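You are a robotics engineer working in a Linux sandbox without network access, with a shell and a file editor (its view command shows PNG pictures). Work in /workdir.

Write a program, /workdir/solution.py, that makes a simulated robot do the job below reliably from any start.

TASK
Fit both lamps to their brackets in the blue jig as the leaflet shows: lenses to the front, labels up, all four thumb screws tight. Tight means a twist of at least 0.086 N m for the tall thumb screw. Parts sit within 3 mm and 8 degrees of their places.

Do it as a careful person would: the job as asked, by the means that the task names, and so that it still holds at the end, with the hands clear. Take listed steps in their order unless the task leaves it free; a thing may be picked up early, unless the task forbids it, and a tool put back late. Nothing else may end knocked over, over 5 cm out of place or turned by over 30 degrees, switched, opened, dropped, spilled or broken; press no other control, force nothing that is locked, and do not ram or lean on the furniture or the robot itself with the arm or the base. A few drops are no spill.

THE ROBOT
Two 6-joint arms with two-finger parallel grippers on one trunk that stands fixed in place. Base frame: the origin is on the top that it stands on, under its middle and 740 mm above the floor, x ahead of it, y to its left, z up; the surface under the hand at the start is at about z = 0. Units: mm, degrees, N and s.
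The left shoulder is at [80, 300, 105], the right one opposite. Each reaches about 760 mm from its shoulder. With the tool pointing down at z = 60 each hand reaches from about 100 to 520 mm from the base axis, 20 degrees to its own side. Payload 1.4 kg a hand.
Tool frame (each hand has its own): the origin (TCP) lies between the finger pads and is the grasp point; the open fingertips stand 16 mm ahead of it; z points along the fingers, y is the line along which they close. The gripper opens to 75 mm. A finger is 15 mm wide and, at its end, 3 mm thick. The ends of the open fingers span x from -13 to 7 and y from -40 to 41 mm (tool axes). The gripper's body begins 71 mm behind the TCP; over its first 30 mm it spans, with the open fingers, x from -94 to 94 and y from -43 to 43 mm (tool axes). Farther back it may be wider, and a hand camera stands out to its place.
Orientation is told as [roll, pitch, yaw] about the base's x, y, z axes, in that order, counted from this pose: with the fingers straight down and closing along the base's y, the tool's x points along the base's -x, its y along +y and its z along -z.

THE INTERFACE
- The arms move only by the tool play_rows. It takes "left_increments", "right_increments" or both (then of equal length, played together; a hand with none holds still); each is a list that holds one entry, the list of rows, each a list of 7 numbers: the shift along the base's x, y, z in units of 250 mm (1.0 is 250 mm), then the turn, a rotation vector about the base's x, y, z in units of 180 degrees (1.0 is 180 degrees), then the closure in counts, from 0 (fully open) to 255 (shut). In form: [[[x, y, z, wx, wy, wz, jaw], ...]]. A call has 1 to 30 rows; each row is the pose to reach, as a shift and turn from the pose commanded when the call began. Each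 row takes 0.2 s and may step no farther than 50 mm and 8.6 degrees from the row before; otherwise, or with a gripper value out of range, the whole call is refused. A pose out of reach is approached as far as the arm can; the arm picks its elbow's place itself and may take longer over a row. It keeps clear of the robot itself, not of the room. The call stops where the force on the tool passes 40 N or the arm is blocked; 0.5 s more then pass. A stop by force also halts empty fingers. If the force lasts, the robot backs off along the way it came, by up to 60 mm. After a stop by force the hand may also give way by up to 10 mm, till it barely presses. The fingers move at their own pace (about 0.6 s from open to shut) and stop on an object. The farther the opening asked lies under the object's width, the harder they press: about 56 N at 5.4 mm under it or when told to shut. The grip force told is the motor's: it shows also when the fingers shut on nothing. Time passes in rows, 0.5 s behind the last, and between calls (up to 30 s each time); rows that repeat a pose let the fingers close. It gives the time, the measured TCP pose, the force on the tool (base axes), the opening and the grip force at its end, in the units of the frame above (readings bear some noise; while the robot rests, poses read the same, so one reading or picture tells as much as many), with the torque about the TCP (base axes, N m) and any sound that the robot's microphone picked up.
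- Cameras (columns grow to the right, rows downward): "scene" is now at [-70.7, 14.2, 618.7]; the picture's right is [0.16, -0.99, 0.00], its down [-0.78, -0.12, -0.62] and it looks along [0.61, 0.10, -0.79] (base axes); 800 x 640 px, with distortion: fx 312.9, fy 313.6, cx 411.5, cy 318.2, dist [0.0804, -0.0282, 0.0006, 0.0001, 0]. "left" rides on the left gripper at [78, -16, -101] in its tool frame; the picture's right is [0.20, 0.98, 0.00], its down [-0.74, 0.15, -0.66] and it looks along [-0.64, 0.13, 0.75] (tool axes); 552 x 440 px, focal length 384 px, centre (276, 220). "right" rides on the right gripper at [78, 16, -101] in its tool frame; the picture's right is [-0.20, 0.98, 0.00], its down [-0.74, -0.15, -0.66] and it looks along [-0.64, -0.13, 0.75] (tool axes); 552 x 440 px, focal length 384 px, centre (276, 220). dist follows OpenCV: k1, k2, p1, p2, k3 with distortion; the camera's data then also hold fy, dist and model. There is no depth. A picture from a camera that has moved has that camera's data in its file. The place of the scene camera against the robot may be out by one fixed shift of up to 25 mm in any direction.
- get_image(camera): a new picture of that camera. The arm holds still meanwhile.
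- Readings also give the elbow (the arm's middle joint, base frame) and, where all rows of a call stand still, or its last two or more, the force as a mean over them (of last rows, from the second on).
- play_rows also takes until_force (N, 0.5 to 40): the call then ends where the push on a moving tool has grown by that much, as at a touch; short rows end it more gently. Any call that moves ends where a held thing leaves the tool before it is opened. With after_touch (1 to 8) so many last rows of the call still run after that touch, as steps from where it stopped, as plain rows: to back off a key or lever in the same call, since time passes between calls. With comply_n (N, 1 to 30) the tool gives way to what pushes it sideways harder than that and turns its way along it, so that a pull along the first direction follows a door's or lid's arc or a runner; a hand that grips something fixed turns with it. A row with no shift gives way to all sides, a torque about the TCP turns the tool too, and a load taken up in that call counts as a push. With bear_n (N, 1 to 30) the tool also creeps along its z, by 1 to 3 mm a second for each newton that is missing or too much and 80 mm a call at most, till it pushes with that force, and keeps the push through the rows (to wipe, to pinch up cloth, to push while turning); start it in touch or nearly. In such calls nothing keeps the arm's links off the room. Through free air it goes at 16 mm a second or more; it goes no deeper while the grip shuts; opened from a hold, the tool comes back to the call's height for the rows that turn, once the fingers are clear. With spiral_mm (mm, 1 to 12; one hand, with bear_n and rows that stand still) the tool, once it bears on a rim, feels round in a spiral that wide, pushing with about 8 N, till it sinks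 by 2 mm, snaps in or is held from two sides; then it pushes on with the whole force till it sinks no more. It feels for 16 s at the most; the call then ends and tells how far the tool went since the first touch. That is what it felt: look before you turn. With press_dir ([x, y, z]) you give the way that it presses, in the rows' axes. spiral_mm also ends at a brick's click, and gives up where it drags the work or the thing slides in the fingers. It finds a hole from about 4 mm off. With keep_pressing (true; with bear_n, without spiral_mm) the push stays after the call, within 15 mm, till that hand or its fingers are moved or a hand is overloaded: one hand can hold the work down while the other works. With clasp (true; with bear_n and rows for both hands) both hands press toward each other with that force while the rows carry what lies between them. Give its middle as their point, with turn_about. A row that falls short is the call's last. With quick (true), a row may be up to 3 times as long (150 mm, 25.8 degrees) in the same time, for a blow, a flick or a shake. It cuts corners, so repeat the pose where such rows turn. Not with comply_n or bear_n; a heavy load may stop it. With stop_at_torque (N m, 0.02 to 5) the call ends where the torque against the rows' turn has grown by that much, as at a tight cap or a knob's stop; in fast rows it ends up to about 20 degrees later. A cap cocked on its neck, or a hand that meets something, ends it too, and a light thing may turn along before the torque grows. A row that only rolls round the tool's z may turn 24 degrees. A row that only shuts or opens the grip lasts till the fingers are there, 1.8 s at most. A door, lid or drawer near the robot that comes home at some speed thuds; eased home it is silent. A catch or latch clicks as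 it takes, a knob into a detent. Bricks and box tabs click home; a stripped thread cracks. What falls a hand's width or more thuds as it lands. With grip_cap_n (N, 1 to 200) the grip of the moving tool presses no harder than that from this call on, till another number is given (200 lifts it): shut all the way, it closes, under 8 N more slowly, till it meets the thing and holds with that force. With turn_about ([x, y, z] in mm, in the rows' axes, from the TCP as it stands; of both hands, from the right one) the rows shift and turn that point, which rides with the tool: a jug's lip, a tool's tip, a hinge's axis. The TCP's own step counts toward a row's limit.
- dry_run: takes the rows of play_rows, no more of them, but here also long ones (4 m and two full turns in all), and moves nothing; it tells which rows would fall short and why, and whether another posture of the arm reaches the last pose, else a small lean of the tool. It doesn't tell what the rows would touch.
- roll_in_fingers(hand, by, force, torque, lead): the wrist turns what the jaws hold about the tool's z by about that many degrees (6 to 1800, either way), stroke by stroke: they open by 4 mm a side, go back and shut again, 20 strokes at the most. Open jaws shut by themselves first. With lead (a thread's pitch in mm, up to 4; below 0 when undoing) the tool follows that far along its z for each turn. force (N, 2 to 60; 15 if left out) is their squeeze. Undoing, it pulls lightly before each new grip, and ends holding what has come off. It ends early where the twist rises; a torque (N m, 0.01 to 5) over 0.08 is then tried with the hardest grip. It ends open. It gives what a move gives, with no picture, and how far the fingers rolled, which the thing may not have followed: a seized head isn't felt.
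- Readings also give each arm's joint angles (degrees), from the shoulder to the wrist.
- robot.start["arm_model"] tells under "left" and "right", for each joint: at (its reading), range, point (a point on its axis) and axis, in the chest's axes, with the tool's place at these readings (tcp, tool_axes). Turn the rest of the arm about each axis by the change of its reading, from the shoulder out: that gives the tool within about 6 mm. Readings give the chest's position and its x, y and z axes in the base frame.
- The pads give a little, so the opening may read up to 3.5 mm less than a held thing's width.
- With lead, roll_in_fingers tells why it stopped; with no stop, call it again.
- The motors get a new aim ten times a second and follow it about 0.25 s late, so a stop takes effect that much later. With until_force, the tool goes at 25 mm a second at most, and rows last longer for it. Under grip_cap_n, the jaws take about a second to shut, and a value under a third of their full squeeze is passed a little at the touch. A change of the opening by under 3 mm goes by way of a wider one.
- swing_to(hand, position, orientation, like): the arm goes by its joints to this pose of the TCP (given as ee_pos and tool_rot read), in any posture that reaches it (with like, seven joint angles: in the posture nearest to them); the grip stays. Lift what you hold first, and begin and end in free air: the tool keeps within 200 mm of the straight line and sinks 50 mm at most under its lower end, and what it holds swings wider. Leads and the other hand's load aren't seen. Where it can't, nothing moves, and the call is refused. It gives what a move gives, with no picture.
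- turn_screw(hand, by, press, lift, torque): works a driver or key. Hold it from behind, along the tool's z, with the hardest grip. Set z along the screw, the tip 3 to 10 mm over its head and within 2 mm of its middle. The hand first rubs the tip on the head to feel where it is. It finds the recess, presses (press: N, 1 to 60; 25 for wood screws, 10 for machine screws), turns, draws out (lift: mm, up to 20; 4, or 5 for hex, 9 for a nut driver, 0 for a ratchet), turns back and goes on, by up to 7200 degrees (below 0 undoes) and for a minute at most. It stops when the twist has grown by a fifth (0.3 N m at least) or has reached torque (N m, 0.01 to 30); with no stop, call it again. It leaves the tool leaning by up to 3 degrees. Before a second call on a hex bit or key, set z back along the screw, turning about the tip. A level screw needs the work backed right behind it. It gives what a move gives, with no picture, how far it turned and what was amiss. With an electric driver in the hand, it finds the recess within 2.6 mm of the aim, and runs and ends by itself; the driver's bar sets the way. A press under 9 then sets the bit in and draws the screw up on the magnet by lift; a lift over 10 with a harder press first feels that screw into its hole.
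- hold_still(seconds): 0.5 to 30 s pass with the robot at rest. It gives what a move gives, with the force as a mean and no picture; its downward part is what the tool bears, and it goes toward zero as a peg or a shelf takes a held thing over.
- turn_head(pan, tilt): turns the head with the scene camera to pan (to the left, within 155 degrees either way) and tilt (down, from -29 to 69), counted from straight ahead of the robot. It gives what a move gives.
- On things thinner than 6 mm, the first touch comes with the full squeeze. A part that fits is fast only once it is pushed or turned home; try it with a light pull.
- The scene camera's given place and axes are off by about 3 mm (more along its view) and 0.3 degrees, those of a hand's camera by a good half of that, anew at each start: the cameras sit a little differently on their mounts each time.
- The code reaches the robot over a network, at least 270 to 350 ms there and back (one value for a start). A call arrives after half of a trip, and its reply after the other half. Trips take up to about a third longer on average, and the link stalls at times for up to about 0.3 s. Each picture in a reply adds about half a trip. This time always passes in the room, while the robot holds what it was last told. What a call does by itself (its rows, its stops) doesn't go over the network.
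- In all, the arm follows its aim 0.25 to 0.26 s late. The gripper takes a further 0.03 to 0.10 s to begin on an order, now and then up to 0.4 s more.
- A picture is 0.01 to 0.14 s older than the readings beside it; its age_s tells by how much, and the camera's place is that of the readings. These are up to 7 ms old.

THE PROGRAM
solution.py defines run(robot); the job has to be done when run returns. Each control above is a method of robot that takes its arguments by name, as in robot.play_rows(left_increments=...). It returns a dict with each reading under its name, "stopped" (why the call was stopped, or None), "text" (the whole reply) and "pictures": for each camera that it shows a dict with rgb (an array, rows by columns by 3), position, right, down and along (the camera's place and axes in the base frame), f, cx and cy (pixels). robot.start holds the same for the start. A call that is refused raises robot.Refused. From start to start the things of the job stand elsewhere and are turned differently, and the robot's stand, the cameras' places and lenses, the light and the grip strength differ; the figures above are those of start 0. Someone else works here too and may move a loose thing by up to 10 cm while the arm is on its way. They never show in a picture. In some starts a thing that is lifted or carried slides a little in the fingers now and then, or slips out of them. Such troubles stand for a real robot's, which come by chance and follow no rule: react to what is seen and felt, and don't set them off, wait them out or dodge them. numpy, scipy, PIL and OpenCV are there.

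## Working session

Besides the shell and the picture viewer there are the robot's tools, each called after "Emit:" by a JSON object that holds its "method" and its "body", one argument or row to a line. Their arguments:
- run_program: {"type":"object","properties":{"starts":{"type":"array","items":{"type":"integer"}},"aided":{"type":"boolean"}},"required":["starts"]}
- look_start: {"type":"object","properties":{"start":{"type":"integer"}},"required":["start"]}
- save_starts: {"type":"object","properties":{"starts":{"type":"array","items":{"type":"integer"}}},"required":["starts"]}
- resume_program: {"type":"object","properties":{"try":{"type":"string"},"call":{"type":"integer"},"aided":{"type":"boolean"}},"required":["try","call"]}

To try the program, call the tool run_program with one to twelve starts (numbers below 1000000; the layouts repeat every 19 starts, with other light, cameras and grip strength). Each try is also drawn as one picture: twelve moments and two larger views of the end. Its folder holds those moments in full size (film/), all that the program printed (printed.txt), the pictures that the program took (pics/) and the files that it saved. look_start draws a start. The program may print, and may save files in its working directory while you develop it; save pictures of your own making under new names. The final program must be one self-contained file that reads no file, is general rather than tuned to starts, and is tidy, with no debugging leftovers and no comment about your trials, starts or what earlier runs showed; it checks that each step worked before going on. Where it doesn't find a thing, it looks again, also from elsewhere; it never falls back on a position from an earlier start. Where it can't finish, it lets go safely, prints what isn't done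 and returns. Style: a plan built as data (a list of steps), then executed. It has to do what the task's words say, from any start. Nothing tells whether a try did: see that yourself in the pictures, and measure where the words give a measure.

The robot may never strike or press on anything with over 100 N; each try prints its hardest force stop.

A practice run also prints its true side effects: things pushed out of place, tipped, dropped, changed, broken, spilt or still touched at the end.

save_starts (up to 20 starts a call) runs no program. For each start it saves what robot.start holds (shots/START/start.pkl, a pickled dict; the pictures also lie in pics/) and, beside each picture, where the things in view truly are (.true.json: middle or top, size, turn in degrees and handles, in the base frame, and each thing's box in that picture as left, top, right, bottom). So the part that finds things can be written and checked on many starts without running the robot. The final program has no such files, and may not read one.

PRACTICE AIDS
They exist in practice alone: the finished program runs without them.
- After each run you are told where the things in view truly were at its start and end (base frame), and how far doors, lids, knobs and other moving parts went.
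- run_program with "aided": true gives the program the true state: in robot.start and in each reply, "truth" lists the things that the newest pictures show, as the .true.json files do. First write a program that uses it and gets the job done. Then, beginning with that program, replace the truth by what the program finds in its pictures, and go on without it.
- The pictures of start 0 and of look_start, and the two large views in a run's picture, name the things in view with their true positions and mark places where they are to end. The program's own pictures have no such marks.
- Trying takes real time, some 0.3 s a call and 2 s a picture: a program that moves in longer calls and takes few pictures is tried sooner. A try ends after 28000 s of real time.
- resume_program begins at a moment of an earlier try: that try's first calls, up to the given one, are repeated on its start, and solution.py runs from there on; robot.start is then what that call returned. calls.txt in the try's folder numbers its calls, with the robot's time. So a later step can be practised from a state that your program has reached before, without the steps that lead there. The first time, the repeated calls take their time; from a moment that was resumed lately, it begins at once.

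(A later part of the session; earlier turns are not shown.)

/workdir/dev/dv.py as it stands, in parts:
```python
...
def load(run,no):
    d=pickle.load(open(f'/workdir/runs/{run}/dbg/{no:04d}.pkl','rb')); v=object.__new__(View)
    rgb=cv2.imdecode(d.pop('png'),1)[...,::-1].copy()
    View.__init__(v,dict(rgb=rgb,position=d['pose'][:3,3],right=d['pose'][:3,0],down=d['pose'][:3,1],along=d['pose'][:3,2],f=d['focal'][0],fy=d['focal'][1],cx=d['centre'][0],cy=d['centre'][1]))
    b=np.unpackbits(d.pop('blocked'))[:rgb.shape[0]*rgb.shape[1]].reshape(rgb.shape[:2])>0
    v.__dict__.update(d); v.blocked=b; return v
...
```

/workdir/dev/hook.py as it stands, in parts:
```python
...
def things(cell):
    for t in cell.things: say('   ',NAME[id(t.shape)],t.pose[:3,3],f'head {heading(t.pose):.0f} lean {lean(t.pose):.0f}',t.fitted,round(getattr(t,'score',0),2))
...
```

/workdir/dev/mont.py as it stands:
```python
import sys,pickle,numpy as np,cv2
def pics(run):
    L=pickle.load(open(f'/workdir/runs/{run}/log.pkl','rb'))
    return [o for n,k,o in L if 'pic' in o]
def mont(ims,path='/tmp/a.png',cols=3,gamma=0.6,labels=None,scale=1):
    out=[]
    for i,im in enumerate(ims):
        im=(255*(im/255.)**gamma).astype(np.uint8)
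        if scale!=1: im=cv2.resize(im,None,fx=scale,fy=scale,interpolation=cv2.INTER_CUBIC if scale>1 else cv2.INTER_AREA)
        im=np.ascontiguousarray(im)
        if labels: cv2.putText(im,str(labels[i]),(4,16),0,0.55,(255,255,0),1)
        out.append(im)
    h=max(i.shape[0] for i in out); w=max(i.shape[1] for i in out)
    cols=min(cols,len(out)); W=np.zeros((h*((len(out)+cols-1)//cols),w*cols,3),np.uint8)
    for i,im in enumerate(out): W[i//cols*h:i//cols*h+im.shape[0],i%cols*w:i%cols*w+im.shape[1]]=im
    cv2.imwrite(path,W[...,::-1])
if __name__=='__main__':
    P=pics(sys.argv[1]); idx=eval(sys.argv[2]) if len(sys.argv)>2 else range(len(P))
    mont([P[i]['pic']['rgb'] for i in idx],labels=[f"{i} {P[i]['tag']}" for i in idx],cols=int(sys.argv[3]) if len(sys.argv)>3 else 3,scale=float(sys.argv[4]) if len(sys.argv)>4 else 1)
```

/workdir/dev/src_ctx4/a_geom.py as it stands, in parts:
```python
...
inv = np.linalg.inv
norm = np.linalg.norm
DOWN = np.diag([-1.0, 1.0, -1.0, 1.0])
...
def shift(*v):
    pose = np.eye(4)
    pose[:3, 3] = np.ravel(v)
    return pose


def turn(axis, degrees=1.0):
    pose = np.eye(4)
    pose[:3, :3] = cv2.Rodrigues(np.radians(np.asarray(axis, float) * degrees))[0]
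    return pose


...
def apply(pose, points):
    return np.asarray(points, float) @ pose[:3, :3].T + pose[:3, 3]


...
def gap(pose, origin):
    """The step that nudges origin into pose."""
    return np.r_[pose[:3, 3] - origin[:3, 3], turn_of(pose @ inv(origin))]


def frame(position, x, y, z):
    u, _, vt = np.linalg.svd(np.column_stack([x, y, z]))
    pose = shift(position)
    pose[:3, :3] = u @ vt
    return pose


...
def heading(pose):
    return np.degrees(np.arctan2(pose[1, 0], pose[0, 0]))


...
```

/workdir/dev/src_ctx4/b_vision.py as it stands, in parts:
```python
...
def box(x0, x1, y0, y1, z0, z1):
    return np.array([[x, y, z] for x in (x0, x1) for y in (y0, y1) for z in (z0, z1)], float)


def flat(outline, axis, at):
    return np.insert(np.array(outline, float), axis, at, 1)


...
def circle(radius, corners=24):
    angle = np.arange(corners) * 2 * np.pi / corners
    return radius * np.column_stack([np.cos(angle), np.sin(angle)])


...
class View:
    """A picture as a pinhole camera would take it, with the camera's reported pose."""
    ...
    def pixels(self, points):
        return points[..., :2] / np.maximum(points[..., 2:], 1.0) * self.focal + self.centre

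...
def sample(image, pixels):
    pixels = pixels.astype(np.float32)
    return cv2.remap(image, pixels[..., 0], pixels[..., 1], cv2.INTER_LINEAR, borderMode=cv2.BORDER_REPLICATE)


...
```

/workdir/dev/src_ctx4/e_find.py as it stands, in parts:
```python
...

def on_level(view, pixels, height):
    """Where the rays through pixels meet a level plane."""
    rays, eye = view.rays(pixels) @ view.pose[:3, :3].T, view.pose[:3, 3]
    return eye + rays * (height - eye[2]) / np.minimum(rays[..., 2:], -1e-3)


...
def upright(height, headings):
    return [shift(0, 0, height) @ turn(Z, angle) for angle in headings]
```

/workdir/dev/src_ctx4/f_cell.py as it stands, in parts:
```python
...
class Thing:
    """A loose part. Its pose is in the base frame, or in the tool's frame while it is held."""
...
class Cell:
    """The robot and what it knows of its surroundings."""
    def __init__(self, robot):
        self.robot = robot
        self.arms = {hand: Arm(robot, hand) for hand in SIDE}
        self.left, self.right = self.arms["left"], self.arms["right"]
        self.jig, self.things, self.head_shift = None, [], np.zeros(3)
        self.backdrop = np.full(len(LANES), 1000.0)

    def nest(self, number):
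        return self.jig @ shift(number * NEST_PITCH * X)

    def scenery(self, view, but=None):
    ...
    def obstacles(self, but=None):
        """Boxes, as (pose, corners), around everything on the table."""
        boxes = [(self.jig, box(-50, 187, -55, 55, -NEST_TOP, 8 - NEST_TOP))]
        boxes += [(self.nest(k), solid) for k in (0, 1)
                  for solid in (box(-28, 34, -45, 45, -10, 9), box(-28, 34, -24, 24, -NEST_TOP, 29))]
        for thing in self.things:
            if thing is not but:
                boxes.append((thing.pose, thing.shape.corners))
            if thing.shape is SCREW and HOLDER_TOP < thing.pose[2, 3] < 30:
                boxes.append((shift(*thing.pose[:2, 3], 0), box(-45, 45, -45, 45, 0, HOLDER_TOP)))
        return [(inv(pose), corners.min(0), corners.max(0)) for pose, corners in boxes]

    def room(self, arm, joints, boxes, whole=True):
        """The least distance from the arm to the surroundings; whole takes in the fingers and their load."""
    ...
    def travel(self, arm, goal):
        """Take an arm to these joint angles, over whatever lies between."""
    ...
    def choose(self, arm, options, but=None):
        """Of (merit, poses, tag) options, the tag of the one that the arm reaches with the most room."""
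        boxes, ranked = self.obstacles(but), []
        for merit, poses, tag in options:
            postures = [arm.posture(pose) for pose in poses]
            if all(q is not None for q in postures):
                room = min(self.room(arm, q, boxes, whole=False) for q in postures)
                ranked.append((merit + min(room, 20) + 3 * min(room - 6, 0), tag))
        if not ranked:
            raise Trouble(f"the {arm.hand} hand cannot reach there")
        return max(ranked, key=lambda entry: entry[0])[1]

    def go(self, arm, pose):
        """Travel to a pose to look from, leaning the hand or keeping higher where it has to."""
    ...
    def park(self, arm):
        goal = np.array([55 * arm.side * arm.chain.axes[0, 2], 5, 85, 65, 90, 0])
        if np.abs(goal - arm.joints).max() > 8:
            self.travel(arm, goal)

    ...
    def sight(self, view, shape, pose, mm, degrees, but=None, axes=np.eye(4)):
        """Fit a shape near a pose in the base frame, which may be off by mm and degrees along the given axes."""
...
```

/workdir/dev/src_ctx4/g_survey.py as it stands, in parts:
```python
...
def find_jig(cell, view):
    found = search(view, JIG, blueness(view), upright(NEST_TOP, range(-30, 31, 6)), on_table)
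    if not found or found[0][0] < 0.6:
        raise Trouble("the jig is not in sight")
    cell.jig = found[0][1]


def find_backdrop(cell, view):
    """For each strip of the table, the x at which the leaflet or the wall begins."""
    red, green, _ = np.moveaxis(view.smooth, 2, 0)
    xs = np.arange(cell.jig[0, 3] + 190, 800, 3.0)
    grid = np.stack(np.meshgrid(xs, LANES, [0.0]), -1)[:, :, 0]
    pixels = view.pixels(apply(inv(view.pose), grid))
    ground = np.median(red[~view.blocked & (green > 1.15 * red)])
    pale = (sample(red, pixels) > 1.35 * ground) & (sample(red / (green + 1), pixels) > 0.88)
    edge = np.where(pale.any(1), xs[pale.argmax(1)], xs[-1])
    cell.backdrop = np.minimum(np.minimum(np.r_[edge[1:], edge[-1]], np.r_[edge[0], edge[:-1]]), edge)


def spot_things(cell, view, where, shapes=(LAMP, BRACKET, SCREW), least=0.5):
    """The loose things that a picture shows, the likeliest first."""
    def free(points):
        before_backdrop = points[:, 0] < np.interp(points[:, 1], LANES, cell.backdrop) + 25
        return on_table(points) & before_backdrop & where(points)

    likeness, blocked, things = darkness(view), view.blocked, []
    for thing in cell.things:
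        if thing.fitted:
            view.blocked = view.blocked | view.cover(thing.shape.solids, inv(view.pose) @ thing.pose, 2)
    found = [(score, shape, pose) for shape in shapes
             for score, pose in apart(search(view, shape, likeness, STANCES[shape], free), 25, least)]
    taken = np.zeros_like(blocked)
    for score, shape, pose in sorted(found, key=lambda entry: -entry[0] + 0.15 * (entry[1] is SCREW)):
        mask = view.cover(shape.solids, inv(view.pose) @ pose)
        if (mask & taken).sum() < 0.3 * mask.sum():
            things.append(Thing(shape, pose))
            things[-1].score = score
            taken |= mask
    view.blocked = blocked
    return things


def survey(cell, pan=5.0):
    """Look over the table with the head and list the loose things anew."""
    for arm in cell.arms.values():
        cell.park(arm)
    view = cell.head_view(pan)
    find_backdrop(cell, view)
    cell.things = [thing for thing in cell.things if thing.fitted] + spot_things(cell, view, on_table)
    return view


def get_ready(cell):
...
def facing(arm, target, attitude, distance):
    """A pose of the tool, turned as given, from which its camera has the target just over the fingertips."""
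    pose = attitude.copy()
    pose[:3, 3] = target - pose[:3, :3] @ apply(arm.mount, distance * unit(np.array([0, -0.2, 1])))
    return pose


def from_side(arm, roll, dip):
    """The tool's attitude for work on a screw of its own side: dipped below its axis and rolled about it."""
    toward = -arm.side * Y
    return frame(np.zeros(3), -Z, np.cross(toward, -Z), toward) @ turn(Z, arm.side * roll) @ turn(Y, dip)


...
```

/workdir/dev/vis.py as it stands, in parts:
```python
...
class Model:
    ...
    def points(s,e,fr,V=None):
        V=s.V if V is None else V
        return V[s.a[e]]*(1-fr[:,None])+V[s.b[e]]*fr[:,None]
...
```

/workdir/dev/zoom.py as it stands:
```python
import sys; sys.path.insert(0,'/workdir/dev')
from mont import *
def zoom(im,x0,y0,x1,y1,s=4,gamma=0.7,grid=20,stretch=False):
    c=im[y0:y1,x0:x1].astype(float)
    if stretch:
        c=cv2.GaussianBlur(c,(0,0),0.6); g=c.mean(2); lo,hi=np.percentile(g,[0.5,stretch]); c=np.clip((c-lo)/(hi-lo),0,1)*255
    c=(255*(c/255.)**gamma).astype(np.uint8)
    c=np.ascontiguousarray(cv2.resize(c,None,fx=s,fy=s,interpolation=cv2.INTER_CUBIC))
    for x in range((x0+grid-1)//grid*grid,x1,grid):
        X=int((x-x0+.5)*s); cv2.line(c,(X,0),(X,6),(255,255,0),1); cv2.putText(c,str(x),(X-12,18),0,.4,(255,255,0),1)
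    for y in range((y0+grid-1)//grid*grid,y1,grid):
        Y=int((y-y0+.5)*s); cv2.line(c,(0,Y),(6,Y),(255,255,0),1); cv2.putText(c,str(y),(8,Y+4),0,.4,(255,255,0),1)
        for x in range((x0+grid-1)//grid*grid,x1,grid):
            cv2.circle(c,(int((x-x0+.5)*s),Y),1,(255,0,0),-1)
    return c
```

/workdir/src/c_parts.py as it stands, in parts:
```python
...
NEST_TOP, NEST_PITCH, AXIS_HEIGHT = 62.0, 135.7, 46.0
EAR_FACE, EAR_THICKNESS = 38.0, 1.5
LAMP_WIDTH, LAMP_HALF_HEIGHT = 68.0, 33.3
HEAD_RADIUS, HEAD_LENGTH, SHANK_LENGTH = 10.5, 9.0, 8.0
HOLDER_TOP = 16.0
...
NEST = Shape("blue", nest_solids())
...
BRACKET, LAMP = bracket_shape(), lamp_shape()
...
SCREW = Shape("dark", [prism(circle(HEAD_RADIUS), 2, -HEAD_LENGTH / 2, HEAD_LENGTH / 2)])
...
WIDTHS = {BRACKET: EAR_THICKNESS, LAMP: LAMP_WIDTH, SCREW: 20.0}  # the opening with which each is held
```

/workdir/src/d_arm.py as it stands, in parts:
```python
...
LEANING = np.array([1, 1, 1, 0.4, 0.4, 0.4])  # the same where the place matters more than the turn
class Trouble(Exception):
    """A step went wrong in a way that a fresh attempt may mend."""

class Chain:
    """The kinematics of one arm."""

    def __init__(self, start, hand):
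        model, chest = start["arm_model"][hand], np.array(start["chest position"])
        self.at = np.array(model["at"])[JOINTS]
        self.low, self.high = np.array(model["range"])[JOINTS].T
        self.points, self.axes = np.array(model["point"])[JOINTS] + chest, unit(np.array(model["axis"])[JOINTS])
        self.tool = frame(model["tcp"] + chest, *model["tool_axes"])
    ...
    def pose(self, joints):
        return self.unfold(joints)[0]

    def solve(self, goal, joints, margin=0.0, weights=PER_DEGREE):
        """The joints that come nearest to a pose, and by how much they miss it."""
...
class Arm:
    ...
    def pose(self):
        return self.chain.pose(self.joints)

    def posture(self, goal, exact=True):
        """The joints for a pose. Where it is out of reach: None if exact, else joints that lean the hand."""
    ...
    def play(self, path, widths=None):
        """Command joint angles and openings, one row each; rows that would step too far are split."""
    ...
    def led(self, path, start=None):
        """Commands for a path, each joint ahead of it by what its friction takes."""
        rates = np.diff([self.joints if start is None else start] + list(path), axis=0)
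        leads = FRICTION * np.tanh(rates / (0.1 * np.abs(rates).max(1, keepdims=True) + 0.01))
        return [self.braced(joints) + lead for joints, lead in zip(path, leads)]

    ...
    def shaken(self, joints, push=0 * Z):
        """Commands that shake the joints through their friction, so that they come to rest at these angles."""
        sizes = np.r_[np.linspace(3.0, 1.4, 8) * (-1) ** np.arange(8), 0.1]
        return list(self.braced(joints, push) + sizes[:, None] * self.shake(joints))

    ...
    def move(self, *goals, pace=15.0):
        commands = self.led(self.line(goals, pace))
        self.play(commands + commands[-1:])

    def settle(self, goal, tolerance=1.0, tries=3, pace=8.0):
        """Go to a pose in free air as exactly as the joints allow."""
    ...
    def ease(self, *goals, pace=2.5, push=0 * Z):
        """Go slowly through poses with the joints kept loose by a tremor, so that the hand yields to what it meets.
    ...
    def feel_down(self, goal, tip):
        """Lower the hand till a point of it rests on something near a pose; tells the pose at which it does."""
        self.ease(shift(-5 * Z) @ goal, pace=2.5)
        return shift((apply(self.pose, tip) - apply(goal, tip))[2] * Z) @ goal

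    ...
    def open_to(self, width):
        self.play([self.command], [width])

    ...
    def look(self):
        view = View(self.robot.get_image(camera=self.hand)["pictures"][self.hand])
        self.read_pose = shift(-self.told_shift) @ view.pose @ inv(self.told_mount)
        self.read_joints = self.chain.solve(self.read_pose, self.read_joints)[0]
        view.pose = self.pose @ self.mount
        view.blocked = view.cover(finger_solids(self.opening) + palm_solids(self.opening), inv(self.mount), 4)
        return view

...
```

```bash
cd /workdir; grep -v "  play" runs/011_start6/printed.txt | cut -c1-170 | sed -n 18,95p; python - <<'E'
import json
d=json.load(open('/workdir/shots/6/pics/'+sorted(__import__('os').listdir('/workdir/shots/6/pics'))[0])) if 0 else None
import glob
print(glob.glob('/workdir/shots/6/**',recursive=True))
E
```

```text
[40 91s]     SCREW [ 193.44 -207.27   20.5 ] head 0 lean 0 False 0.58
[40 91s] checkpoint 
[43 100s]   sight BRACKET share 0.85 n 166 at [204.72 110.    -0.39] moved [-0.27  1.13 -0.39  0.11  0.2  -1.64]
[44 106s]   settle left 1 calls [-0.32  0.35  0.7  -0.11 -0.18 -0.03] bias [-0.01 -0.09 -0.23 -0.01 -0.09  0.01]
[45 106s]   sight BRACKET share 0.91 n 205 at [205.01 109.21  -0.24] moved [ 0.29 -0.78  0.15  0.08  0.12  0.13]
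[47 111s]   settle left 1 calls [-0.44  0.54  0.54 -0.15 -0.02  0.03] bias [ 0.03  0.05 -0.31 -0.02 -0.04  0.03]
[51 119s]   sight BRACKET share 0.94 n 207 at [205.47 108.94  45.37] moved [ 1.05  1.73 -0.54  0.09 -0.34 -0.03]
[53 126s]   sight BRACKET share 0.90 n 198 at [433.81  11.21  93.02] moved [-0.06  0.05 -0.02  0.1   0.04 -0.03]
[54 131s]   settle left 1 calls [-1.16 -0.25 -0.5  -0.09  0.22 -0.06] bias [ 0.01  0.1  -0.43 -0.02  0.06  0.01]
[55 131s]   sight BRACKET share 0.82 n 156 at [436.69  11.44  72.17] moved [ 1.35 -0.98 -0.96  0.39  0.66  0.31]
[55 131s]   sight NEST share 0.94 n 161 at [438.21  14.22  60.55] moved [ 0.46  1.04 -0.99 -0.03 -0.13 -0.18]
[56 135s]   settle left 1 calls [ 0.25 -0.88  0.    0.04  0.23  0.04] bias [-0.01 -0.13 -0.06 -0.27  0.09 -0.04]
[63 148s]   sight NEST share 0.95 n 167 at [439.08  14.89  60.82] moved [ 1.33  1.72 -0.72 -0.03 -0.09  0.14]
[63 148s]   sight BRACKET share 0.72 n 104 at [439.5   14.89  60.46] moved [ 0.42 -0.01 -0.36  0.07 -0.11 -0.77]
[63 148s] seated [ 0.42 -0.   -0.36  0.07 -0.11 -0.77]
[63 148s] checkpoint 
[65 152s]   sight BRACKET share 0.89 n 168 at [302.07 260.13  -1.09] moved [ 0.59  0.42 -1.09  0.24  0.22 -0.55]
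[66 157s]   settle left 1 calls [ 0.83  0.03 -0.23  0.05 -0.06  0.14] bias [-0.01 -0.21 -0.03 -0.21  0.05 -0.11]
[67 157s]   sight BRACKET share 0.93 n 206 at [301.36 259.91  -1.03] moved [-0.71 -0.23  0.06  0.13 -0.03 -0.35]
[69 162s]   settle left 1 calls [ 0.98  0.36 -0.14 -0.03 -0.1  -0.01] bias [ 0.05 -0.27 -0.   -0.11  0.08 -0.05]
[73 168s]   sight BRACKET share 0.96 n 210 at [299.16 259.24  40.49] moved [-0.48 -0.26 -4.56  0.14  0.21 -0.13]
[75 173s]   sight BRACKET share 0.90 n 195 at [297.27  16.23  97.81] moved [ 0.1   0.02 -0.03  0.13  0.16 -0.15]
[76 178s]   settle left 1 calls [ 0.38  0.69 -0.74  0.07 -0.04  0.06] bias [ 0.09 -0.25 -0.11 -0.03  0.04 -0.03]
[77 178s]   sight BRACKET share 0.83 n 180 at [301.31  15.81  72.9 ] moved [-0.28  0.17  0.23 -0.11 -0.2  -0.08]
[77 178s]   sight NEST share 0.97 n 160 at [302.29  16.04  60.98] moved [ 0.23  0.82 -0.56 -0.16 -0.09 -0.21]
[84 190s]   sight NEST share 0.98 n 168 at [302.17  15.53  61.37] moved [ 0.11  0.31 -0.17 -0.04  0.1  -0.02]
[84 190s]   sight BRACKET share 0.87 n 140 at [302.08  15.41  61.29] moved [-0.09 -0.12 -0.07 -0.01 -0.17  0.43]
[84 190s] seated [-0.09 -0.12 -0.07 -0.01 -0.17  0.43]
[84 190s] checkpoint 
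[86 194s]   sight LAMP share 0.91 n 257 at [398.94 149.24  33.99] moved [ 1.31  2.46  0.69  0.84 -0.8   0.57]
[87 199s]   settle left 1 calls [-0.14 -0.89  0.99 -0.19 -0.06 -0.16] bias [ 0.06 -0.19 -0.07 -0.03  0.11  0.02]
[88 199s]   sight LAMP share 0.88 n 301 at [398.05 148.67  33.64] moved [-0.89 -0.57 -0.36  0.06 -0.18 -0.51]
[89 203s]   settle left 1 calls [-0.54  0.29 -1.09  0.1   0.15  0.08] bias [ 0.05 -0.23 -0.13 -0.04  0.1  -0.03]
[93 212s]   sight LAMP share 0.87 n 291 at [394.58 151.1   71.28] moved [ 3.79  3.42 -5.28  1.42 -1.08  1.02]
[95 216s]   sight LAMP share 0.88 n 302 at [440.18  16.29 161.35] moved [ 0.06  0.02  0.06  0.16 -0.12  0.07]
[98 228s]   settle left 3 calls [-0.96 -0.51  1.67 -0.38 -0.55 -0.2 ] bias [-0.02 -0.36 -0.5  -0.35  0.07 -0.05]
[99 228s]   sight LAMP share 0.79 n 267 at [439.81  13.51 148.55] moved [-0.01  0.01 -0.15  0.09  0.23  0.24]
[99 228s]   sight NEST share 0.63 n 7 at [438.29  14.18  60.93] moved [ 0.54  1.   -0.61 -0.01  0.    0.02]
[102 239s]   settle left 3 calls [-0.2   0.19 -0.54 -0.09 -0.23 -0.08] bias [ 0.01 -0.36 -0.54 -0.45  0.13  0.04]
[109 253s]   sight NEST share 0.96 n 91 at [438.51  13.17  61.44] moved [ 0.76 -0.01 -0.1  -0.08  0.22  0.01]
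[109 253s]   sight LAMP share 0.79 n 180 at [441.52  15.05 108.24] moved [ 2.83  1.82  0.8   1.42 -5.17  1.23]
[109 253s] seated [ 2.8   1.86  0.81  1.49 -5.15  1.23]
[109 253s] checkpoint 
[111 258s]   sight LAMP share 0.88 n 260 at [434.29 301.02  33.65] moved [ 0.58 -0.92  0.35  0.27 -0.94 -7.08]
[113 267s]   settle left 2 calls [ 1.41  0.39  0.34 -0.01 -0.31  0.02] bias [ 0.01 -0.39 -0.29 -0.1   0.   -0.03]
[114 267s]   sight LAMP share 0.85 n 303 at [434.27 300.46  33.62] moved [-0.02 -0.56 -0.03 -0.13  0.   -1.05]
[116 275s]   settle left 2 calls [ 0.64 -0.66  0.1   0.07 -0.06 -0.06] bias [-0.07 -0.3  -0.25 -0.   -0.06 -0.09]
[120 282s]   sight LAMP share 0.67 n 243 at [434.57 300.47  72.58] moved [-0.58  0.46 -7.76  0.76  8.12  0.39]
[122 287s]   sight LAMP share 0.57 n 188 at [297.04  15.2  161.83] moved [-1.52  0.21  0.5   0.29  0.95  0.08]
[122 287s]   sight LAMP share 0.76 n 262 at [296.71  15.1  161.45] moved [-1.85  0.11  0.12 -0.6  -7.72 -0.34]
[125 299s]   settle left 3 calls [ 0.57 -0.67  1.02 -0.38 -0.35  0.06] bias [-0.03 -0.39 -0.2  -0.19  0.05 -0.1 ]
[126 299s]   sight LAMP share 0.82 n 248 at [303.33  14.19 148.91] moved [-1.15 -0.11  0.39 -0.14  1.12 -0.7 ]
[126 299s]   sight NEST share 0.61 n 12 at [302.41  15.92  61.31] moved [ 0.35  0.7  -0.23  0.   -0.    0.  ]
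[127 303s]   settle left 1 calls [-0.04  0.28 -0.06  0.11  0.04 -0.15] bias [-0.03 -0.41 -0.18 -0.23  0.04 -0.02]
[134 318s]   sight NEST share 0.96 n 87 at [302.78  15.55  61.34] moved [ 0.71  0.33 -0.21 -0.1   0.1   0.07]
[134 318s]   sight LAMP share 0.83 n 172 at [301.45  15.59 109.13] moved [-1.41 -0.04  1.79 -0.07 -1.09  0.43]
[134 318s] seated [-1.41 -0.06  1.79 -0.06 -1.09  0.43]
[134 318s] checkpoint 
[135 324s] checkpoint 
['/workdir/shots/6/', '/workdir/shots/6/start.pkl', '/workdir/shots/6/pics', '/workdir/shots/6/pics/000_scene.png', '/workdir/shots/6/pics/000_left.json', '/workdir/shots/6/pics/000_left.png', '/workdir/shots/6/pics/000_scene.json', '/workdir/shots/6/pics/000_scene.true.json', '/workdir/shots/6/pics/000_right.true.json', '/workdir/shots/6/pics/000_right.png', '/workdir/shots/6/pics/000_left.true.json', '/workdir/shots/6/pics/000_right.json']
```

```bash
cd /workdir; python - <<'E'
def sub(f,a,b):
    s=open(f).read(); assert s.count(a)==1,(f,a,s.count(a)); open(f,'w').write(s.replace(a,b))
f='src/f_cell.py'
sub(f,'''        self.jig, self.things, self.head_shift = None, [], np.zeros(3)
''','''        self.jig, self.things, self.sockets, self.head_shift = None, [], [], np.zeros(3)
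''')
sub(f,'''    def nest(self, number):
        return self.jig @ shift(number * NEST_PITCH * X)
''','''    def other(self, arm):
        return self.right if arm is self.left else self.left

    def loose(self, shape):
        return [thing for thing in self.things if thing.shape is shape and not thing.fitted]

    def nest(self, number, arm=None):
        """Where a nest is; given an arm, as that arm last saw it."""
        return arm.nests[number] if arm and number in arm.nests else self.jig @ shift(number * NEST_PITCH * X)
''')
sub(f,'''        for thing in self.things:
            if thing is not but:
                boxes.append((thing.pose, thing.shape.corners))
            if thing.shape is SCREW and HOLDER_TOP < thing.pose[2, 3] < 30:
                boxes.append((shift(*thing.pose[:2, 3], 0), box(-45, 45, -45, 45, 0, HOLDER_TOP)))
''','''        boxes += [(thing.pose, thing.shape.corners) for thing in self.things if thing is not but]
        boxes += [(shift(*socket, 0), box(-45, 45, -45, 45, 0, HOLDER_TOP)) for socket in self.sockets]
''')
sub(f,'''                ranked.append((merit + min(room, 20) + 3 * min(room - 6, 0), tag))''','''                ranked.append((merit + min(room, 20) + 3 * min(room - 6, 0) - 0.04 * abs(postures[0][5]), tag))''')
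sub(f,'''            raise Trouble(f"the {arm.hand} hand cannot reach there")''','''            raise OutOfReach(f"the {arm.hand} hand cannot reach there")''')
sub('src/d_arm.py','''class Chain:''','''class OutOfReach(Trouble):
    """No posture of the arm serves."""


class Chain:''')
f='src/g_survey.py'
sub(f,'''    red, green, _ = np.moveaxis(view.smooth, 2, 0)
    xs = np''','''    xs = np''')
sub(f,'''    pixels = view.pixels(apply(inv(view.pose), grid))
    ground = np.median(red[~view.blocked & (green > 1.15 * red)])
    pale = (sample(red, pixels) > 1.35 * ground) & (sample(red / (green + 1), pixels) > 0.88)
''','''    pale = sample(paleness(view), view.pixels(apply(inv(view.pose), grid))) > 0.5
''')
sub(f,'''            things.append(Thing(shape, pose))
            things[-1].score = score
''','''            things.append(Thing(shape, on_its_level(view, pose) if shape is SCREW else pose))
''')
sub(f,'''def spot_things(''','''def on_its_level(view, pose):
    """A screw's pose, put down on the table if the white holder does not show around its head."""
    ring = view.pixels(apply(inv(view.pose), flat(circle(15) + pose[:2, 3], 2, HOLDER_TOP)))
    if sample(paleness(view), ring[None]).mean() > 0.25:
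        return pose
    return shift(on_level(view, view.pixels(apply(inv(view.pose), pose[:3, 3])), SHANK_LENGTH + HEAD_LENGTH / 2))


def in_holder(screw):
    return screw.pose[2, 3] > HOLDER_TOP + 0.5


def spot_things(''')
sub(f,'''    cell.things = [thing for thing in cell.things if thing.fitted] + spot_things(cell, view, on_table)
    return view
''','''    cell.things = [thing for thing in cell.things if thing.fitted] + spot_things(cell, view, on_table)
    cell.sockets += [screw.pose[:2, 3] for screw in cell.loose(SCREW) if in_holder(screw)
                     and all(norm(screw.pose[:2, 3] - socket) > 10 for socket in cell.sockets)]
''')
sub('src/e_find.py','''def on_level(''','''def paleness(view):
    """1 where a pixel looks like paper, the wall or the screws' holder rather than the mat."""
    red, green, _ = np.moveaxis(view.smooth, 2, 0)
    mat = (green > 1.15 * red) & ~view.blocked
    ground = np.median(red[mat]) if mat.any() else 60.0
    return ((red > 1.35 * ground) & (red > 0.88 * green)).astype(np.float32)


def on_level(''')
E
cat > src/h_carry.py <<'E'
# ---------------------------------------------------------------- picking parts up and seating them

def pitched(tip, degrees):
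    """A tool pose with the fingertips at a point, closing along y, and the hand leaning toward -x."""
    return shift(tip) @ turn(Y, -degrees) @ DOWN @ shift(-16 * Z)


def backed(pose, distance):
    return pose @ shift(-distance * Z)


def seat_of(shape, nest):
    return nest @ shift((AXIS_HEIGHT if shape is LAMP else 0) * Z)


def see_standing(cell, view, thing, mm):
    """Refine the pose of a thing that stands on the table; tells whether it is there."""
    doubts = ([mm, mm, 0.3], 0.3) if thing.shape is SCREW else ([mm, mm, 1.5], [0.5, 0.5, 1.5 * mm])
    fit = cell.sight(view, thing.shape, thing.pose, *doubts, but=thing)
    if fit.share > 0.7 and fit.support > (14 if thing.shape is SCREW else 40):
        thing.pose = fit.place
        return True
    return False


def seek(cell, view, thing):
    """Find a thing in a hand's picture, although it may have been moved; tells whether it is there."""
    expected = thing.pose
    others = [other for other in cell.things if other is not thing and other.shape is thing.shape]
    found = spot_things(cell, view, lambda points: norm(points[:, :2] - expected[:2, 3], axis=1) < 150,
                        [thing.shape], 0.3)
    found = [seen for seen in found if all(norm(seen.pose[:2, 3] - other.pose[:2, 3]) > 25 for other in others)]
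    for seen in sorted(found, key=lambda seen: norm(seen.pose[:2, 3] - expected[:2, 3])):
        thing.pose = seen.pose
        if see_standing(cell, view, thing, 5):
            return True
    thing.pose = expected
    return False


def grasp_options(thing, seat):
    """Ways to hold a bracket or a lamp with which it can be both picked up and seated."""
    turns_and_sides = product((0, 180), (1, -1)) if thing.shape is BRACKET else [(0, 0)]
    for (flip, side), pitch in product(turns_and_sides, range(0, 50, 5)):
        if thing.shape is BRACKET:
            grasp = pitched((0, side * (EAR_FACE - EAR_THICKNESS / 2), AXIS_HEIGHT - 13), pitch)
        else:
            grasp = pitched((0, 0, 13 + 5.5 * np.sin(np.radians(pitch))), pitch)
        at_table, at_seat = thing.pose @ turn(Z, flip) @ grasp, seat @ grasp
        yield -0.2 * abs(pitch - 15), [at_table, backed(at_table, 32), at_seat, shift(36 * Z) @ at_seat], (flip, grasp)


def holds(arm, shape):
    return abs(arm.opening - WIDTHS[shape]) < (4 if shape is not BRACKET else 2.5)


def close_on(cell, arm, thing, in_hand):
    """Shut the fingers on a thing, which then is the arm's load."""
    arm.open_to(0)
    if not holds(arm, thing.shape):
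        raise Trouble("the fingers did not close on the part")
    cell.things.remove(thing)
    arm.load, thing.pose = thing, in_hand


def take(cell, arm, thing, grasp):
    """From a little way back, grasp a bracket or a lamp and lift it."""
    if thing.shape is BRACKET:
        arm.open_to(24)
    arm.settle(backed(thing.pose @ grasp, 26), tolerance=1.5, tries=2)
    arm.ease(thing.pose @ grasp, pace=4)
    slip = (inv(arm.pose) @ thing.pose - inv(grasp))[:3, 3] * [1, 0, 1]
    close_on(cell, arm, thing, shift(slip) @ inv(grasp))
    arm.move(shift(45 * Z) @ arm.pose, pace=10)
    see_held(cell, arm, arm.look(), 3)


def pick_up(cell, arm, thing, seat):
    """Find a bracket or a lamp on the table from close by, and take it."""
    middle = thing.shape.corners.mean(0)
    for _ in range(4):
        flip, grasp = cell.choose(arm, grasp_options(thing, seat), but=thing)
        thing.pose = before = thing.pose @ turn(Z, flip)
        cell.go(arm, facing(arm, apply(thing.pose, middle), thing.pose @ grasp, 215))
        if not seek(cell, arm.look(), thing):
            raise Trouble("the part is not where it was seen")
        if thing.shape is BRACKET and thing.pose[:3, 0] @ before[:3, 0] < 0:
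            thing.pose = thing.pose @ turn(Z, 180)
        if norm(gap(thing.pose, before) * [1, 1, 1, 1, 1, 2]) > 40:
            continue
        arm.settle(backed(thing.pose @ grasp, 32), tolerance=2.5, tries=2, pace=14)
        if see_standing(cell, arm.look(), thing, 3):
            return take(cell, arm, thing, grasp)
    raise Trouble("the part does not stay in one place")


def see_held(cell, arm, view, mm):
    """Refine the pose of a bracket or a lamp in the fingers, where it may have slid or swung."""
    load, tool = arm.load, arm.pose

    def fit_from(slid, swung, mm):
        guess = tool @ shift(slid * Z) @ shift(10 * Z) @ turn(Y, swung) @ shift(-10 * Z) @ load.pose
        return cell.sight(view, load.shape, guess, [mm, 1, mm], [1.5, 1.5 * mm, 1.5], but=load, axes=tool)

    fit = fit_from(0, 0, mm)
    if fit.share < 0.8:
        fits = [fit_from(slid, swung, 3) for slid, swung in ((4, 0), (9, 0), (2, 9), (2, -9))]
        fit = max([fit] + fits, key=lambda each: each.share + 0.03 * (each is fit))
    if fit.share < 0.62 or not holds(arm, load.shape):
        raise Trouble("the part is no longer in the fingers as it was")
    load.pose = inv(tool) @ fit.place


def see_nest(cell, arm, view, number):
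    """Where a nest is as this arm reckons its own place, by the picture if that shows enough of it."""
    fit = cell.sight(view, NEST, cell.nest(number), 2.5, 0.6)
    if fit.share > 0.7 and fit.support > 60:
        arm.nests[number] = fit.place
    return cell.nest(number, arm)


def lower_into(cell, arm, number):
    """Set the load down in a nest; tells whether it went all the way in."""
    load = arm.load
    high, low, x = (54, 40, 1.0) if load.shape is LAMP else (40, 18, -1.5)

    def tool_for(x, z):
        return seat_of(load.shape, cell.nest(number, arm)) @ shift(x, 0, z) @ inv(load.pose)

    cell.travel(arm, arm.posture(tool_for(x, high), exact=False))
    see_held(cell, arm, arm.look(), 1.5)
    arm.settle(tool_for(x, low), tolerance=1.5, tries=2)
    view = arm.look()
    see_held(cell, arm, view, 1.0)
    see_nest(cell, arm, view, number)
    arm.settle(tool_for(x, low - 4), tolerance=1.0)
    arm.ease(tool_for(x, 10), tool_for(x / 3, 3), tool_for(0, -1.5), pace=2.5, push=-4 * Z)
    miss = gap(arm.pose @ load.pose, tool_for(0, 0) @ load.pose)
    if miss[2] < 2.2 and norm(miss[:2]) < 4:
        arm.play(arm.shaken(arm.joints))
        return True
    arm.ease(tool_for(x, low), pace=4)
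    return False


def seat_part(cell, shape, number):
    """Put a bracket into a nest, or a lamp into the bracket there."""
    arm = cell.left
    if not arm.load:
        if not cell.loose(shape):
            raise Trouble("no such part is in sight")
        nearest = min(cell.loose(shape), key=lambda thing: norm(thing.pose[:2, 3] - cell.jig[:2, 3]))
        pick_up(cell, arm, nearest, seat_of(shape, cell.nest(number, arm)))
    for _ in range(3):
        thing, grasp = arm.load, inv(arm.load.pose)
        if not lower_into(cell, arm, number):
            continue
        arm.open_to(75 if shape is LAMP else 16)
        arm.load, thing.pose = None, seat_of(shape, cell.nest(number, arm))
        cell.things.append(thing)
        arm.ease(backed(arm.pose, 20), pace=5)
        arm.move(backed(arm.pose, 20))
        arm.open_to(75)
        cell.go(arm, facing(arm, apply(cell.nest(number), 25 * Z), arm.pose, 205))
        view = arm.look()
        seat = seat_of(shape, see_nest(cell, arm, view, number))
        fit = cell.sight(view, shape, seat, 1.5, 2, but=thing)
        miss = gap(fit.place, seat)
        if fit.share < 0.55:
            raise Trouble("the part does not show in its nest")
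        if norm(miss[:3]) < 4.5 and norm(miss[3:]) < 8:
            thing.pose, thing.fitted = seat, True
            return
        thing.pose = fit.place
        take(cell, arm, thing, grasp)
    raise Trouble("the part does not go into its nest")


E
cat > src/i_screws.py <<'E'
# ---------------------------------------------------------------- handling the thumb screws

DIP = 30.0  # by how much the fingers lean against a screw's axis
LOWER_TIP = np.array([-5.1, 0, 16])  # the corner of the fingertips that lies deepest along a screw
PITCH = 0.7


def screw_grasp(spin, short=1.0):
    """The tool's pose in a screw's frame, with the fingertips ending short of the head's underside."""
    return turn(Z, spin) @ DOWN @ shift(1.6, 0, HEAD_LENGTH / 2 - short) @ turn(Y, DIP) @ shift(-LOWER_TIP)


def screw_seat(arm, nest):
    """The pose of a screw of this arm's side when it is home, with its x up."""
    out = arm.side * Y
    return nest @ frame(out * (EAR_FACE + HEAD_LENGTH / 2) + AXIS_HEIGHT * Z, Z, np.cross(out, Z), out)


def choose_screw_grasp(cell, arm, screw):
    """The best way for an arm to hold a screw that stands upright."""
    grasps = [screw_grasp(spin) for spin in range(0, 360, 15)]
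    options = [(0, [shift(rise * Z) @ screw.pose @ grasp for rise in (-10, 55)], grasp) for grasp in grasps]
    return cell.choose(arm, options, but=screw)


def can_take(cell, arm, screw):
    try:
        tool = screw.pose @ choose_screw_grasp(cell, arm, screw)
    except OutOfReach:
        return False
    return cell.room(arm, arm.posture(tool, exact=False), cell.obstacles(screw), whole=False) > 8


def see_screw_held(cell, arm):
    """Refine where the head lies between the fingers; the camera looks along the screw."""
    screw, tool = arm.load, arm.pose
    fit = cell.sight(arm.look(), SCREW, tool @ screw.pose, [3, 0.5, 0.1], 0.1, but=screw, axes=tool @ screw.pose)
    if not holds(arm, SCREW) or fit.share < 0.6:
        raise Trouble("the screw is no longer in the fingers as it was")
    screw.pose = shift((inv(tool) @ fit.place - screw.pose)[:3, 3]) @ screw.pose


def pick_screw(cell, arm, screw):
    """Take a screw that stands in the holder or on the table; the fingertips feel for the surface first."""
    for _ in range(4):
        before, grasp = screw.pose, choose_screw_grasp(cell, arm, screw)
        cell.travel(arm, arm.posture(shift(55 * Z) @ screw.pose @ grasp))
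        if not seek(cell, arm.look(), screw):
            raise Trouble("the screw is not where it was seen")
        screw.pose = shift(screw.pose[:3, 3])
        if norm((screw.pose - before)[:2, 3]) > 20:
            continue
        arm.open_to(38)
        arm.settle(shift(16 * Z) @ screw.pose @ grasp, tolerance=2, tries=2)
        if see_standing(cell, arm.look(), screw, 2):
            break
    else:
        raise Trouble("the screw does not stay in one place")
    clear = (1 if in_holder(screw) else 1 + SHANK_LENGTH) * Z
    tool = shift(clear) @ arm.feel_down(shift(screw.pose[:3, 3] - clear) @ grasp, LOWER_TIP)
    arm.settle(tool, tolerance=1.0)
    close_on(cell, arm, screw, inv(screw_grasp(0)))
    arm.ease(shift(12 * Z) @ arm.pose, pace=3)
    arm.move(shift(25 * Z) @ arm.pose)
    see_screw_held(cell, arm)


def meeting_place(cell):
    """A screw, stood where the table is clear and both arms can hold it."""
    boxes, places = cell.obstacles(), []
    for x, y in product(range(140, 240, 15), range(-120, 121, 20)):
        beyond = [np.abs(apply(to_box, [x, y, 5]) - (low + high) / 2) - (high - low) / 2 for to_box, low, high in boxes]
        free = min(norm(np.maximum(each, 0)) for each in beyond)
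        places.append((min(free, 70) - 0.1 * abs(y) - 0.1 * abs(x - 190), x, y))
    for _, x, y in sorted(places, reverse=True):
        screw = Thing(SCREW, shift(x, y, SHANK_LENGTH + HEAD_LENGTH / 2))
        if all(can_take(cell, arm, screw) for arm in cell.arms.values()):
            return screw
    raise OutOfReach("there is no place that both hands reach")


def stand_screw(cell, arm):
    """Stand the held screw on its shank for the other hand."""
    screw, place = arm.load, meeting_place(cell)
    tool = place.pose @ choose_screw_grasp(cell, arm, place)
    cell.travel(arm, arm.posture(shift(55 * Z) @ tool))
    arm.settle(shift(8 * Z) @ tool, tolerance=2, tries=2)
    tool = arm.feel_down(tool, apply(screw.pose, -place.pose[2, 3] * Z))
    arm.ease(shift(0.5 * Z) @ tool)
    stood = shift(*(arm.pose @ screw.pose)[:2, 3], place.pose[2, 3])
    arm.open_to(38)
    arm.load, screw.pose = None, stood
    cell.things.append(screw)
    arm.move(shift(20 * Z) @ arm.pose, shift(55 * Z) @ arm.pose, pace=7)


def fetch_screw(cell, arm):
    """Get a screw into this hand, by way of the other one if none is in its reach."""
    other = cell.other(arm)
    screws = sorted(cell.loose(SCREW), key=lambda screw: (in_holder(screw), -screw.pose[1, 3]))
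    screw = other.load or next((screw for screw in screws if can_take(cell, arm, screw)), None)
    if screw is None:
        screw = next((screw for screw in screws if can_take(cell, other, screw)), None)
        if screw is None:
            raise Trouble("no screw is in sight and in reach")
        cell.park(arm)
        pick_screw(cell, other, screw)
    if other.load:
        stand_screw(cell, other)
    cell.park(other)
    pick_screw(cell, arm, screw)


def hold_lamp(cell, arm, number):
    """Press a lamp down with the shut fingers, or the twist on its screw would lift it out of the nest."""
    top = apply(cell.nest(number, arm), [-6, 6 * arm.side, AXIS_HEIGHT + LAMP_HALF_HEIGHT])
    options = []
    for roll, dip in product(range(-40, 50, 10), (32, 40, 48)):
        tool = shift(top) @ from_side(arm, roll, dip) @ shift(-5, 0, -16)
        options.append((-0.1 * abs(roll) - 0.2 * abs(dip - 44), [shift(-8 * Z) @ tool, shift(35 * Z) @ tool], tool))
    tool = cell.choose(arm, options)
    arm.open_to(0)
    cell.travel(arm, arm.posture(shift(35 * Z) @ tool))
    arm.settle(shift(7 * Z) @ tool, tolerance=2, tries=2)
    arm.ease(shift(-3 * Z) @ tool, pace=2, push=-12 * Z)
    if norm((arm.pose - tool)[:3, 3] * [0.5, 0.5, 1]) > 7:
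        raise Trouble(f"the {arm.hand} hand does not rest on the lamp")


class Screwing:
    """One hand's work on one screw. Its place is told by how far out from home it is, and by the hand's spin."""

    def __init__(self, cell, arm, number):
        self.cell, self.arm, self.number = cell, arm, number
        self.seat, self.in_hand = screw_seat(arm, cell.nest(number, arm)), inv(screw_grasp(0))
        self.spins = self.free_spins()

    def tool(self, spin, out, aside=(0, 0)):
        return self.seat @ shift(*aside, out) @ turn(Z, spin) @ inv(self.in_hand)

    def place(self):
        """Where the hand has the head, in the seat's frame."""
        return (inv(self.seat) @ self.arm.pose @ self.in_hand)[:3, 3]

    def free_spins(self):
        """The longest stroke that the arm can make about the screw, in the sense that tightens it."""
        boxes, runs, last = self.cell.obstacles(), [], None
        for spin in np.arange(75, -76, -7.5):
            postures = [self.arm.posture(self.tool(spin, out)) for out in (0, 12)]
            if any(q is None for q in postures) or self.cell.room(self.arm, postures[0], boxes, whole=False) < 8:
                last = None
                continue
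            if last is None or np.abs(postures[0] - last).max() > 20:
                runs.append([])
            runs[-1].append(spin)
            last = postures[0]
        spins = max(runs, key=len, default=[])
        if len(spins) < 5:
            raise OutOfReach(f"the {self.arm.hand} hand has no room to turn the screw")
        return sorted(sorted(spins, key=abs)[:12], reverse=True)

    def approach(self):
        arm, self.in_hand = self.arm, self.arm.load.pose
        self.cell.travel(arm, arm.posture(self.tool(np.median(self.spins), 45), exact=False))

    def start_thread(self, aside):
        """Push the screw through the ear and begin to turn it; tells whether it then withstands a light pull."""
        arm, spin = self.arm, np.median(self.spins)
        arm.settle(self.tool(spin, 14), tolerance=2, tries=2)
        self.seat = screw_seat(arm, see_nest(self.cell, arm, arm.look(), self.number))
        arm.settle(self.tool(spin, 11, aside), tolerance=0.7)
        arm.ease(self.tool(spin, 1.5, aside), pace=1.0)
        arm.ease(self.tool(spin - 20, 1.5, aside), pace=20)
        arm.ease(self.tool(spin - 20, 12, aside), pace=3)
        return self.place()[2] < 8

    def stroke(self, out, grip, gauge):
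        """Take a fresh grip on the head and turn it on; with gauge, end so that the twist can be read."""
        arm, joints, path = self.arm, self.arm.joints, []
        for spin in self.spins[::-1]:
            joints = arm.chain.solve(self.tool(spin, out), joints, 3, LEANING)[0]
            path.append(joints)
        here = heading(inv(self.seat) @ arm.pose @ self.in_hand)
        back = arm.led([q for q, spin in zip(path, self.spins[::-1]) if spin > here])
        forth = arm.led(path[-2::-1], path[-1]) + (arm.shaken(path[0]) if gauge else [])
        arm.play([arm.command] + back + back[-1:] + forth, [32] * (1 + len(back)) + [grip] * (1 + len(forth)))
        if not holds(arm, SCREW):
            raise Trouble("the fingers lost the screw's head")

    def twist(self):
        """The torque with which the screw resists, in N m."""
        arm = self.arm
        force, torque = (np.array(arm.reply[f"{arm.hand}_{name}"]) for name in ("wrist_force", "ft_torque"))
        lever = (arm.pose - arm.pose @ self.in_hand)[:3, 3] / 1000
        return (torque + np.cross(lever, force)) @ self.seat[:3, 2]


E
cat > dev/t_reach.py <<'E'
from lib import *
import time
class R: pass
for s in eval(sys.argv[1]):
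    r=R(); r.start=pickle.load(open(f'/workdir/shots/{s}/start.pkl','rb')); cell=Cell(r)
    T=json.load(open(f'/workdir/shots/{s}/pics/000_scene.true.json'))
    if isinstance(T,dict): T=T.get('things',T)
    if s==0: print(T)
E
python dev/t_reach.py "[0]" | cut -c1-1800
```

```text
[{'name': 'steel lamp bracket', 'centre': [269.0, 204.0, 28.0], 'size': [76.0, 29.0, 56.0], 'yaw': 89.0, 'tilt': 0, 'foot_top_z': [0.0, 57.0], 'box': [328, 332, 368, 359]}, {'name': 'taped spot lamp', 'centre': [413.0, 151.0, 33.0], 'size': [69.0, 67.0, 54.0], 'yaw': -68.0, 'tilt': 90, 'foot_top_z': [0.0, 67.0], 'box': [371, 282, 402, 316]}, {'name': 'steel lamp bracket', 'centre': [202.0, 192.0, 28.0], 'size': [76.0, 29.0, 56.0], 'yaw': -62.0, 'tilt': 0, 'foot_top_z': [0.0, 57.0], 'box': [322, 358, 366, 389]}, {'name': 'taped spot lamp', 'centre': [409.0, 263.0, 33.0], 'size': [69.0, 67.0, 54.0], 'yaw': -115.0, 'tilt': 90, 'foot_top_z': [0.0, 67.0], 'box': [322, 277, 357, 312]}, {'name': 'tall thumb screw', 'centre': [250.0, -267.0, 17.0], 'size': [21.0, 21.0, 17.0], 'yaw': -76.0, 'tilt': 0, 'foot_top_z': [8.0, 25.0], 'box': [565, 381, 578, 393]}, {'name': 'tall thumb screw', 'centre': [237.0, -218.0, 17.0], 'size': [21.0, 21.0, 17.0], 'yaw': -76.0, 'tilt': 0, 'foot_top_z': [8.0, 25.0], 'box': [540, 383, 552, 394]}, {'name': 'tall thumb screw', 'centre': [225.0, -170.0, 17.0], 'size': [21.0, 21.0, 17.0], 'yaw': -76.0, 'tilt': 0, 'foot_top_z': [8.0, 25.0], 'box': [516, 385, 528, 396]}, {'name': 'tall thumb screw', 'centre': [212.0, -121.0, 17.0], 'size': [21.0, 21.0, 17.0], 'yaw': -76.0, 'tilt': 0, 'foot_top_z': [8.0, 25.0], 'box': [491, 387, 503, 398]}, {'name': 'screw holder', 'centre': [231.0, -194.0, 8.0], 'size': [190.0, 40.0, 16.0], 'yaw': -76.0, 'tilt': 0, 'foot_top_z': [0.0, 16.0],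 'box': [483, 377, 584, 408]}, {'name': 'leaflet', 'centre': [611.0, 16.0, 133.0], 'size': [420.0, 193.0, 265.0], 'yaw': -92.0, 'tilt': 0, 'foot_top_z': [0.0, 265.0], 'box': [366, 144, 557, 294]}]
```

```bash
cd /workdir; cat >> src/i_screws.py <<'E'
def back_off(cell, arm):
    """Open the fingers and draw the hand clear of the jig."""
    if arm.load is None and arm.width < 32 and arm.opening > 5:
        arm.open_to(34)
    arm.ease(backed(arm.pose, 16), pace=4)
    arm.move(backed(arm.pose, 30))


def fit_screw(cell, hand, number):
    """Put a screw through an ear into the lamp and tighten it, while the other hand holds the lamp down."""
    arm = cell.arms[hand]
    helper, work = cell.other(arm), Screwing(cell, arm, number)
    if not arm.load:
        fetch_screw(cell, arm)
    work.approach()
    hold_lamp(cell, helper, number)
    for aside in [(0, 0), (0, 0), (1.2, 0), (-1.2, 0), (0, 1.2), (0, -1.2)]:
        if work.start_thread(aside):
            break
    else:
        raise Trouble("the screw does not take in its thread")
    screw, arm.load = arm.load, None
    screw.pose, screw.fitted = work.seat, True
    cell.things.append(screw)
    sweep, turned, tight = work.spins[0] - work.spins[-1], 0, 0
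    while tight < 2:
        if turned > 4000:
            raise Trouble("the screw does not get tight")
        gauge = turned > 1200
        work.stroke(max(3 - PITCH * turned / 360, 0.5), 0 if gauge else 17.5, gauge)
        tight = tight + 1 if gauge and work.twist() > 0.16 else 0
        turned += sweep
    for each in (arm, helper):
        back_off(cell, each)
        each.open_to(75)


E
cat > dev/t_reach.py <<'E'
from lib import *
import time
class R: pass
def truecell(s,seated=True):
    r=R(); r.start=pickle.load(open(f'/workdir/shots/{s}/start.pkl','rb')); cell=Cell(r)
    T=json.load(open(f'/workdir/shots/{s}/pics/000_scene.true.json'))
    find_jig(cell,View(r.start['pictures']['scene'])); jy=cell.jig[1,3]
    lf=[t for t in T if t['name']=='leaflet'][0]
    cell.jig=shift(299,jy,62); cell.backdrop[:]=299+200
    for t in T:
        c=np.array(t['centre'])
        if 'thumb' in t['name']:
            cell.things.append(Thing(SCREW,shift(c[0],c[1],20.5 if c[2]>12 else 12.5)))
            if c[2]>12: cell.sockets.append(c[:2])
        if not seated and 'bracket' in t['name']: cell.things.append(Thing(BRACKET,shift(c[0],c[1],0)@turn(Z,t['yaw']+90)))
        if not seated and 'spot' in t['name']:
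            P=shift(c[0],c[1],33.3)@turn(Z,t['yaw']+90)@shift(-6,0,0); cell.things.append(Thing(LAMP,P))
    if seated:
        for n in (0,1):
            for sh in (BRACKET,LAMP): t=Thing(sh,seat_of(sh,cell.nest(n))); t.fitted=True; cell.things.append(t)
    return cell
if __name__=='__main__':
  for s in eval(sys.argv[1]):
    cell=truecell(s); t0=time.time()
    out=f'{s} jig {cell.jig[1,3]:.0f} '
    for th in cell.loose(SCREW): out+=f"({th.pose[0,3]:.0f},{th.pose[1,3]:.0f}){'L' if can_take(cell,cell.left,th) else ''}{'R' if can_take(cell,cell.right,th) else ''} "
    try: m=meeting_place(cell); out+=f'meet {m.pose[:2,3]}'
    except Trouble as e: out+='NO MEET'
    for a in cell.arms.values():
        for n in (0,1):
            try: w=Screwing(cell,a,n); out+=f' {a.hand[0]}{n} {w.spins[-1]}..{w.spins[0]}'
            except Trouble: out+=f' {a.hand[0]}{n} NONE'
    print(out,f'{time.time()-t0:.0f}s',flush=True)
E
python dev/t_reach.py "range(0,19,2)" > /tmp/r0 2>&1 & python dev/t_reach.py "range(1,19,2)" > /tmp/r1 2>&1; wait; cat /tmp/r0 /tmp/r1
```

```text
Traceback (most recent call last):
  File "/workdir/dev/t_reach.py", line 24, in <module>
    cell=truecell(s); t0=time.time()
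  File "/workdir/dev/t_reach.py", line 8, in truecell
    lf=[t for t in T if t['name']=='leaflet'][0]
                        ~^^^^^^^^
TypeError: string indices must be integers, not 'str'
Traceback (most recent call last):
  File "/workdir/dev/t_reach.py", line 24, in <module>
    cell=truecell(s); t0=time.time()
  File "/workdir/dev/t_reach.py", line 8, in truecell
    lf=[t for t in T if t['name']=='leaflet'][0]
                        ~^^^^^^^^
TypeError: string indices must be integers, not 'str'
```

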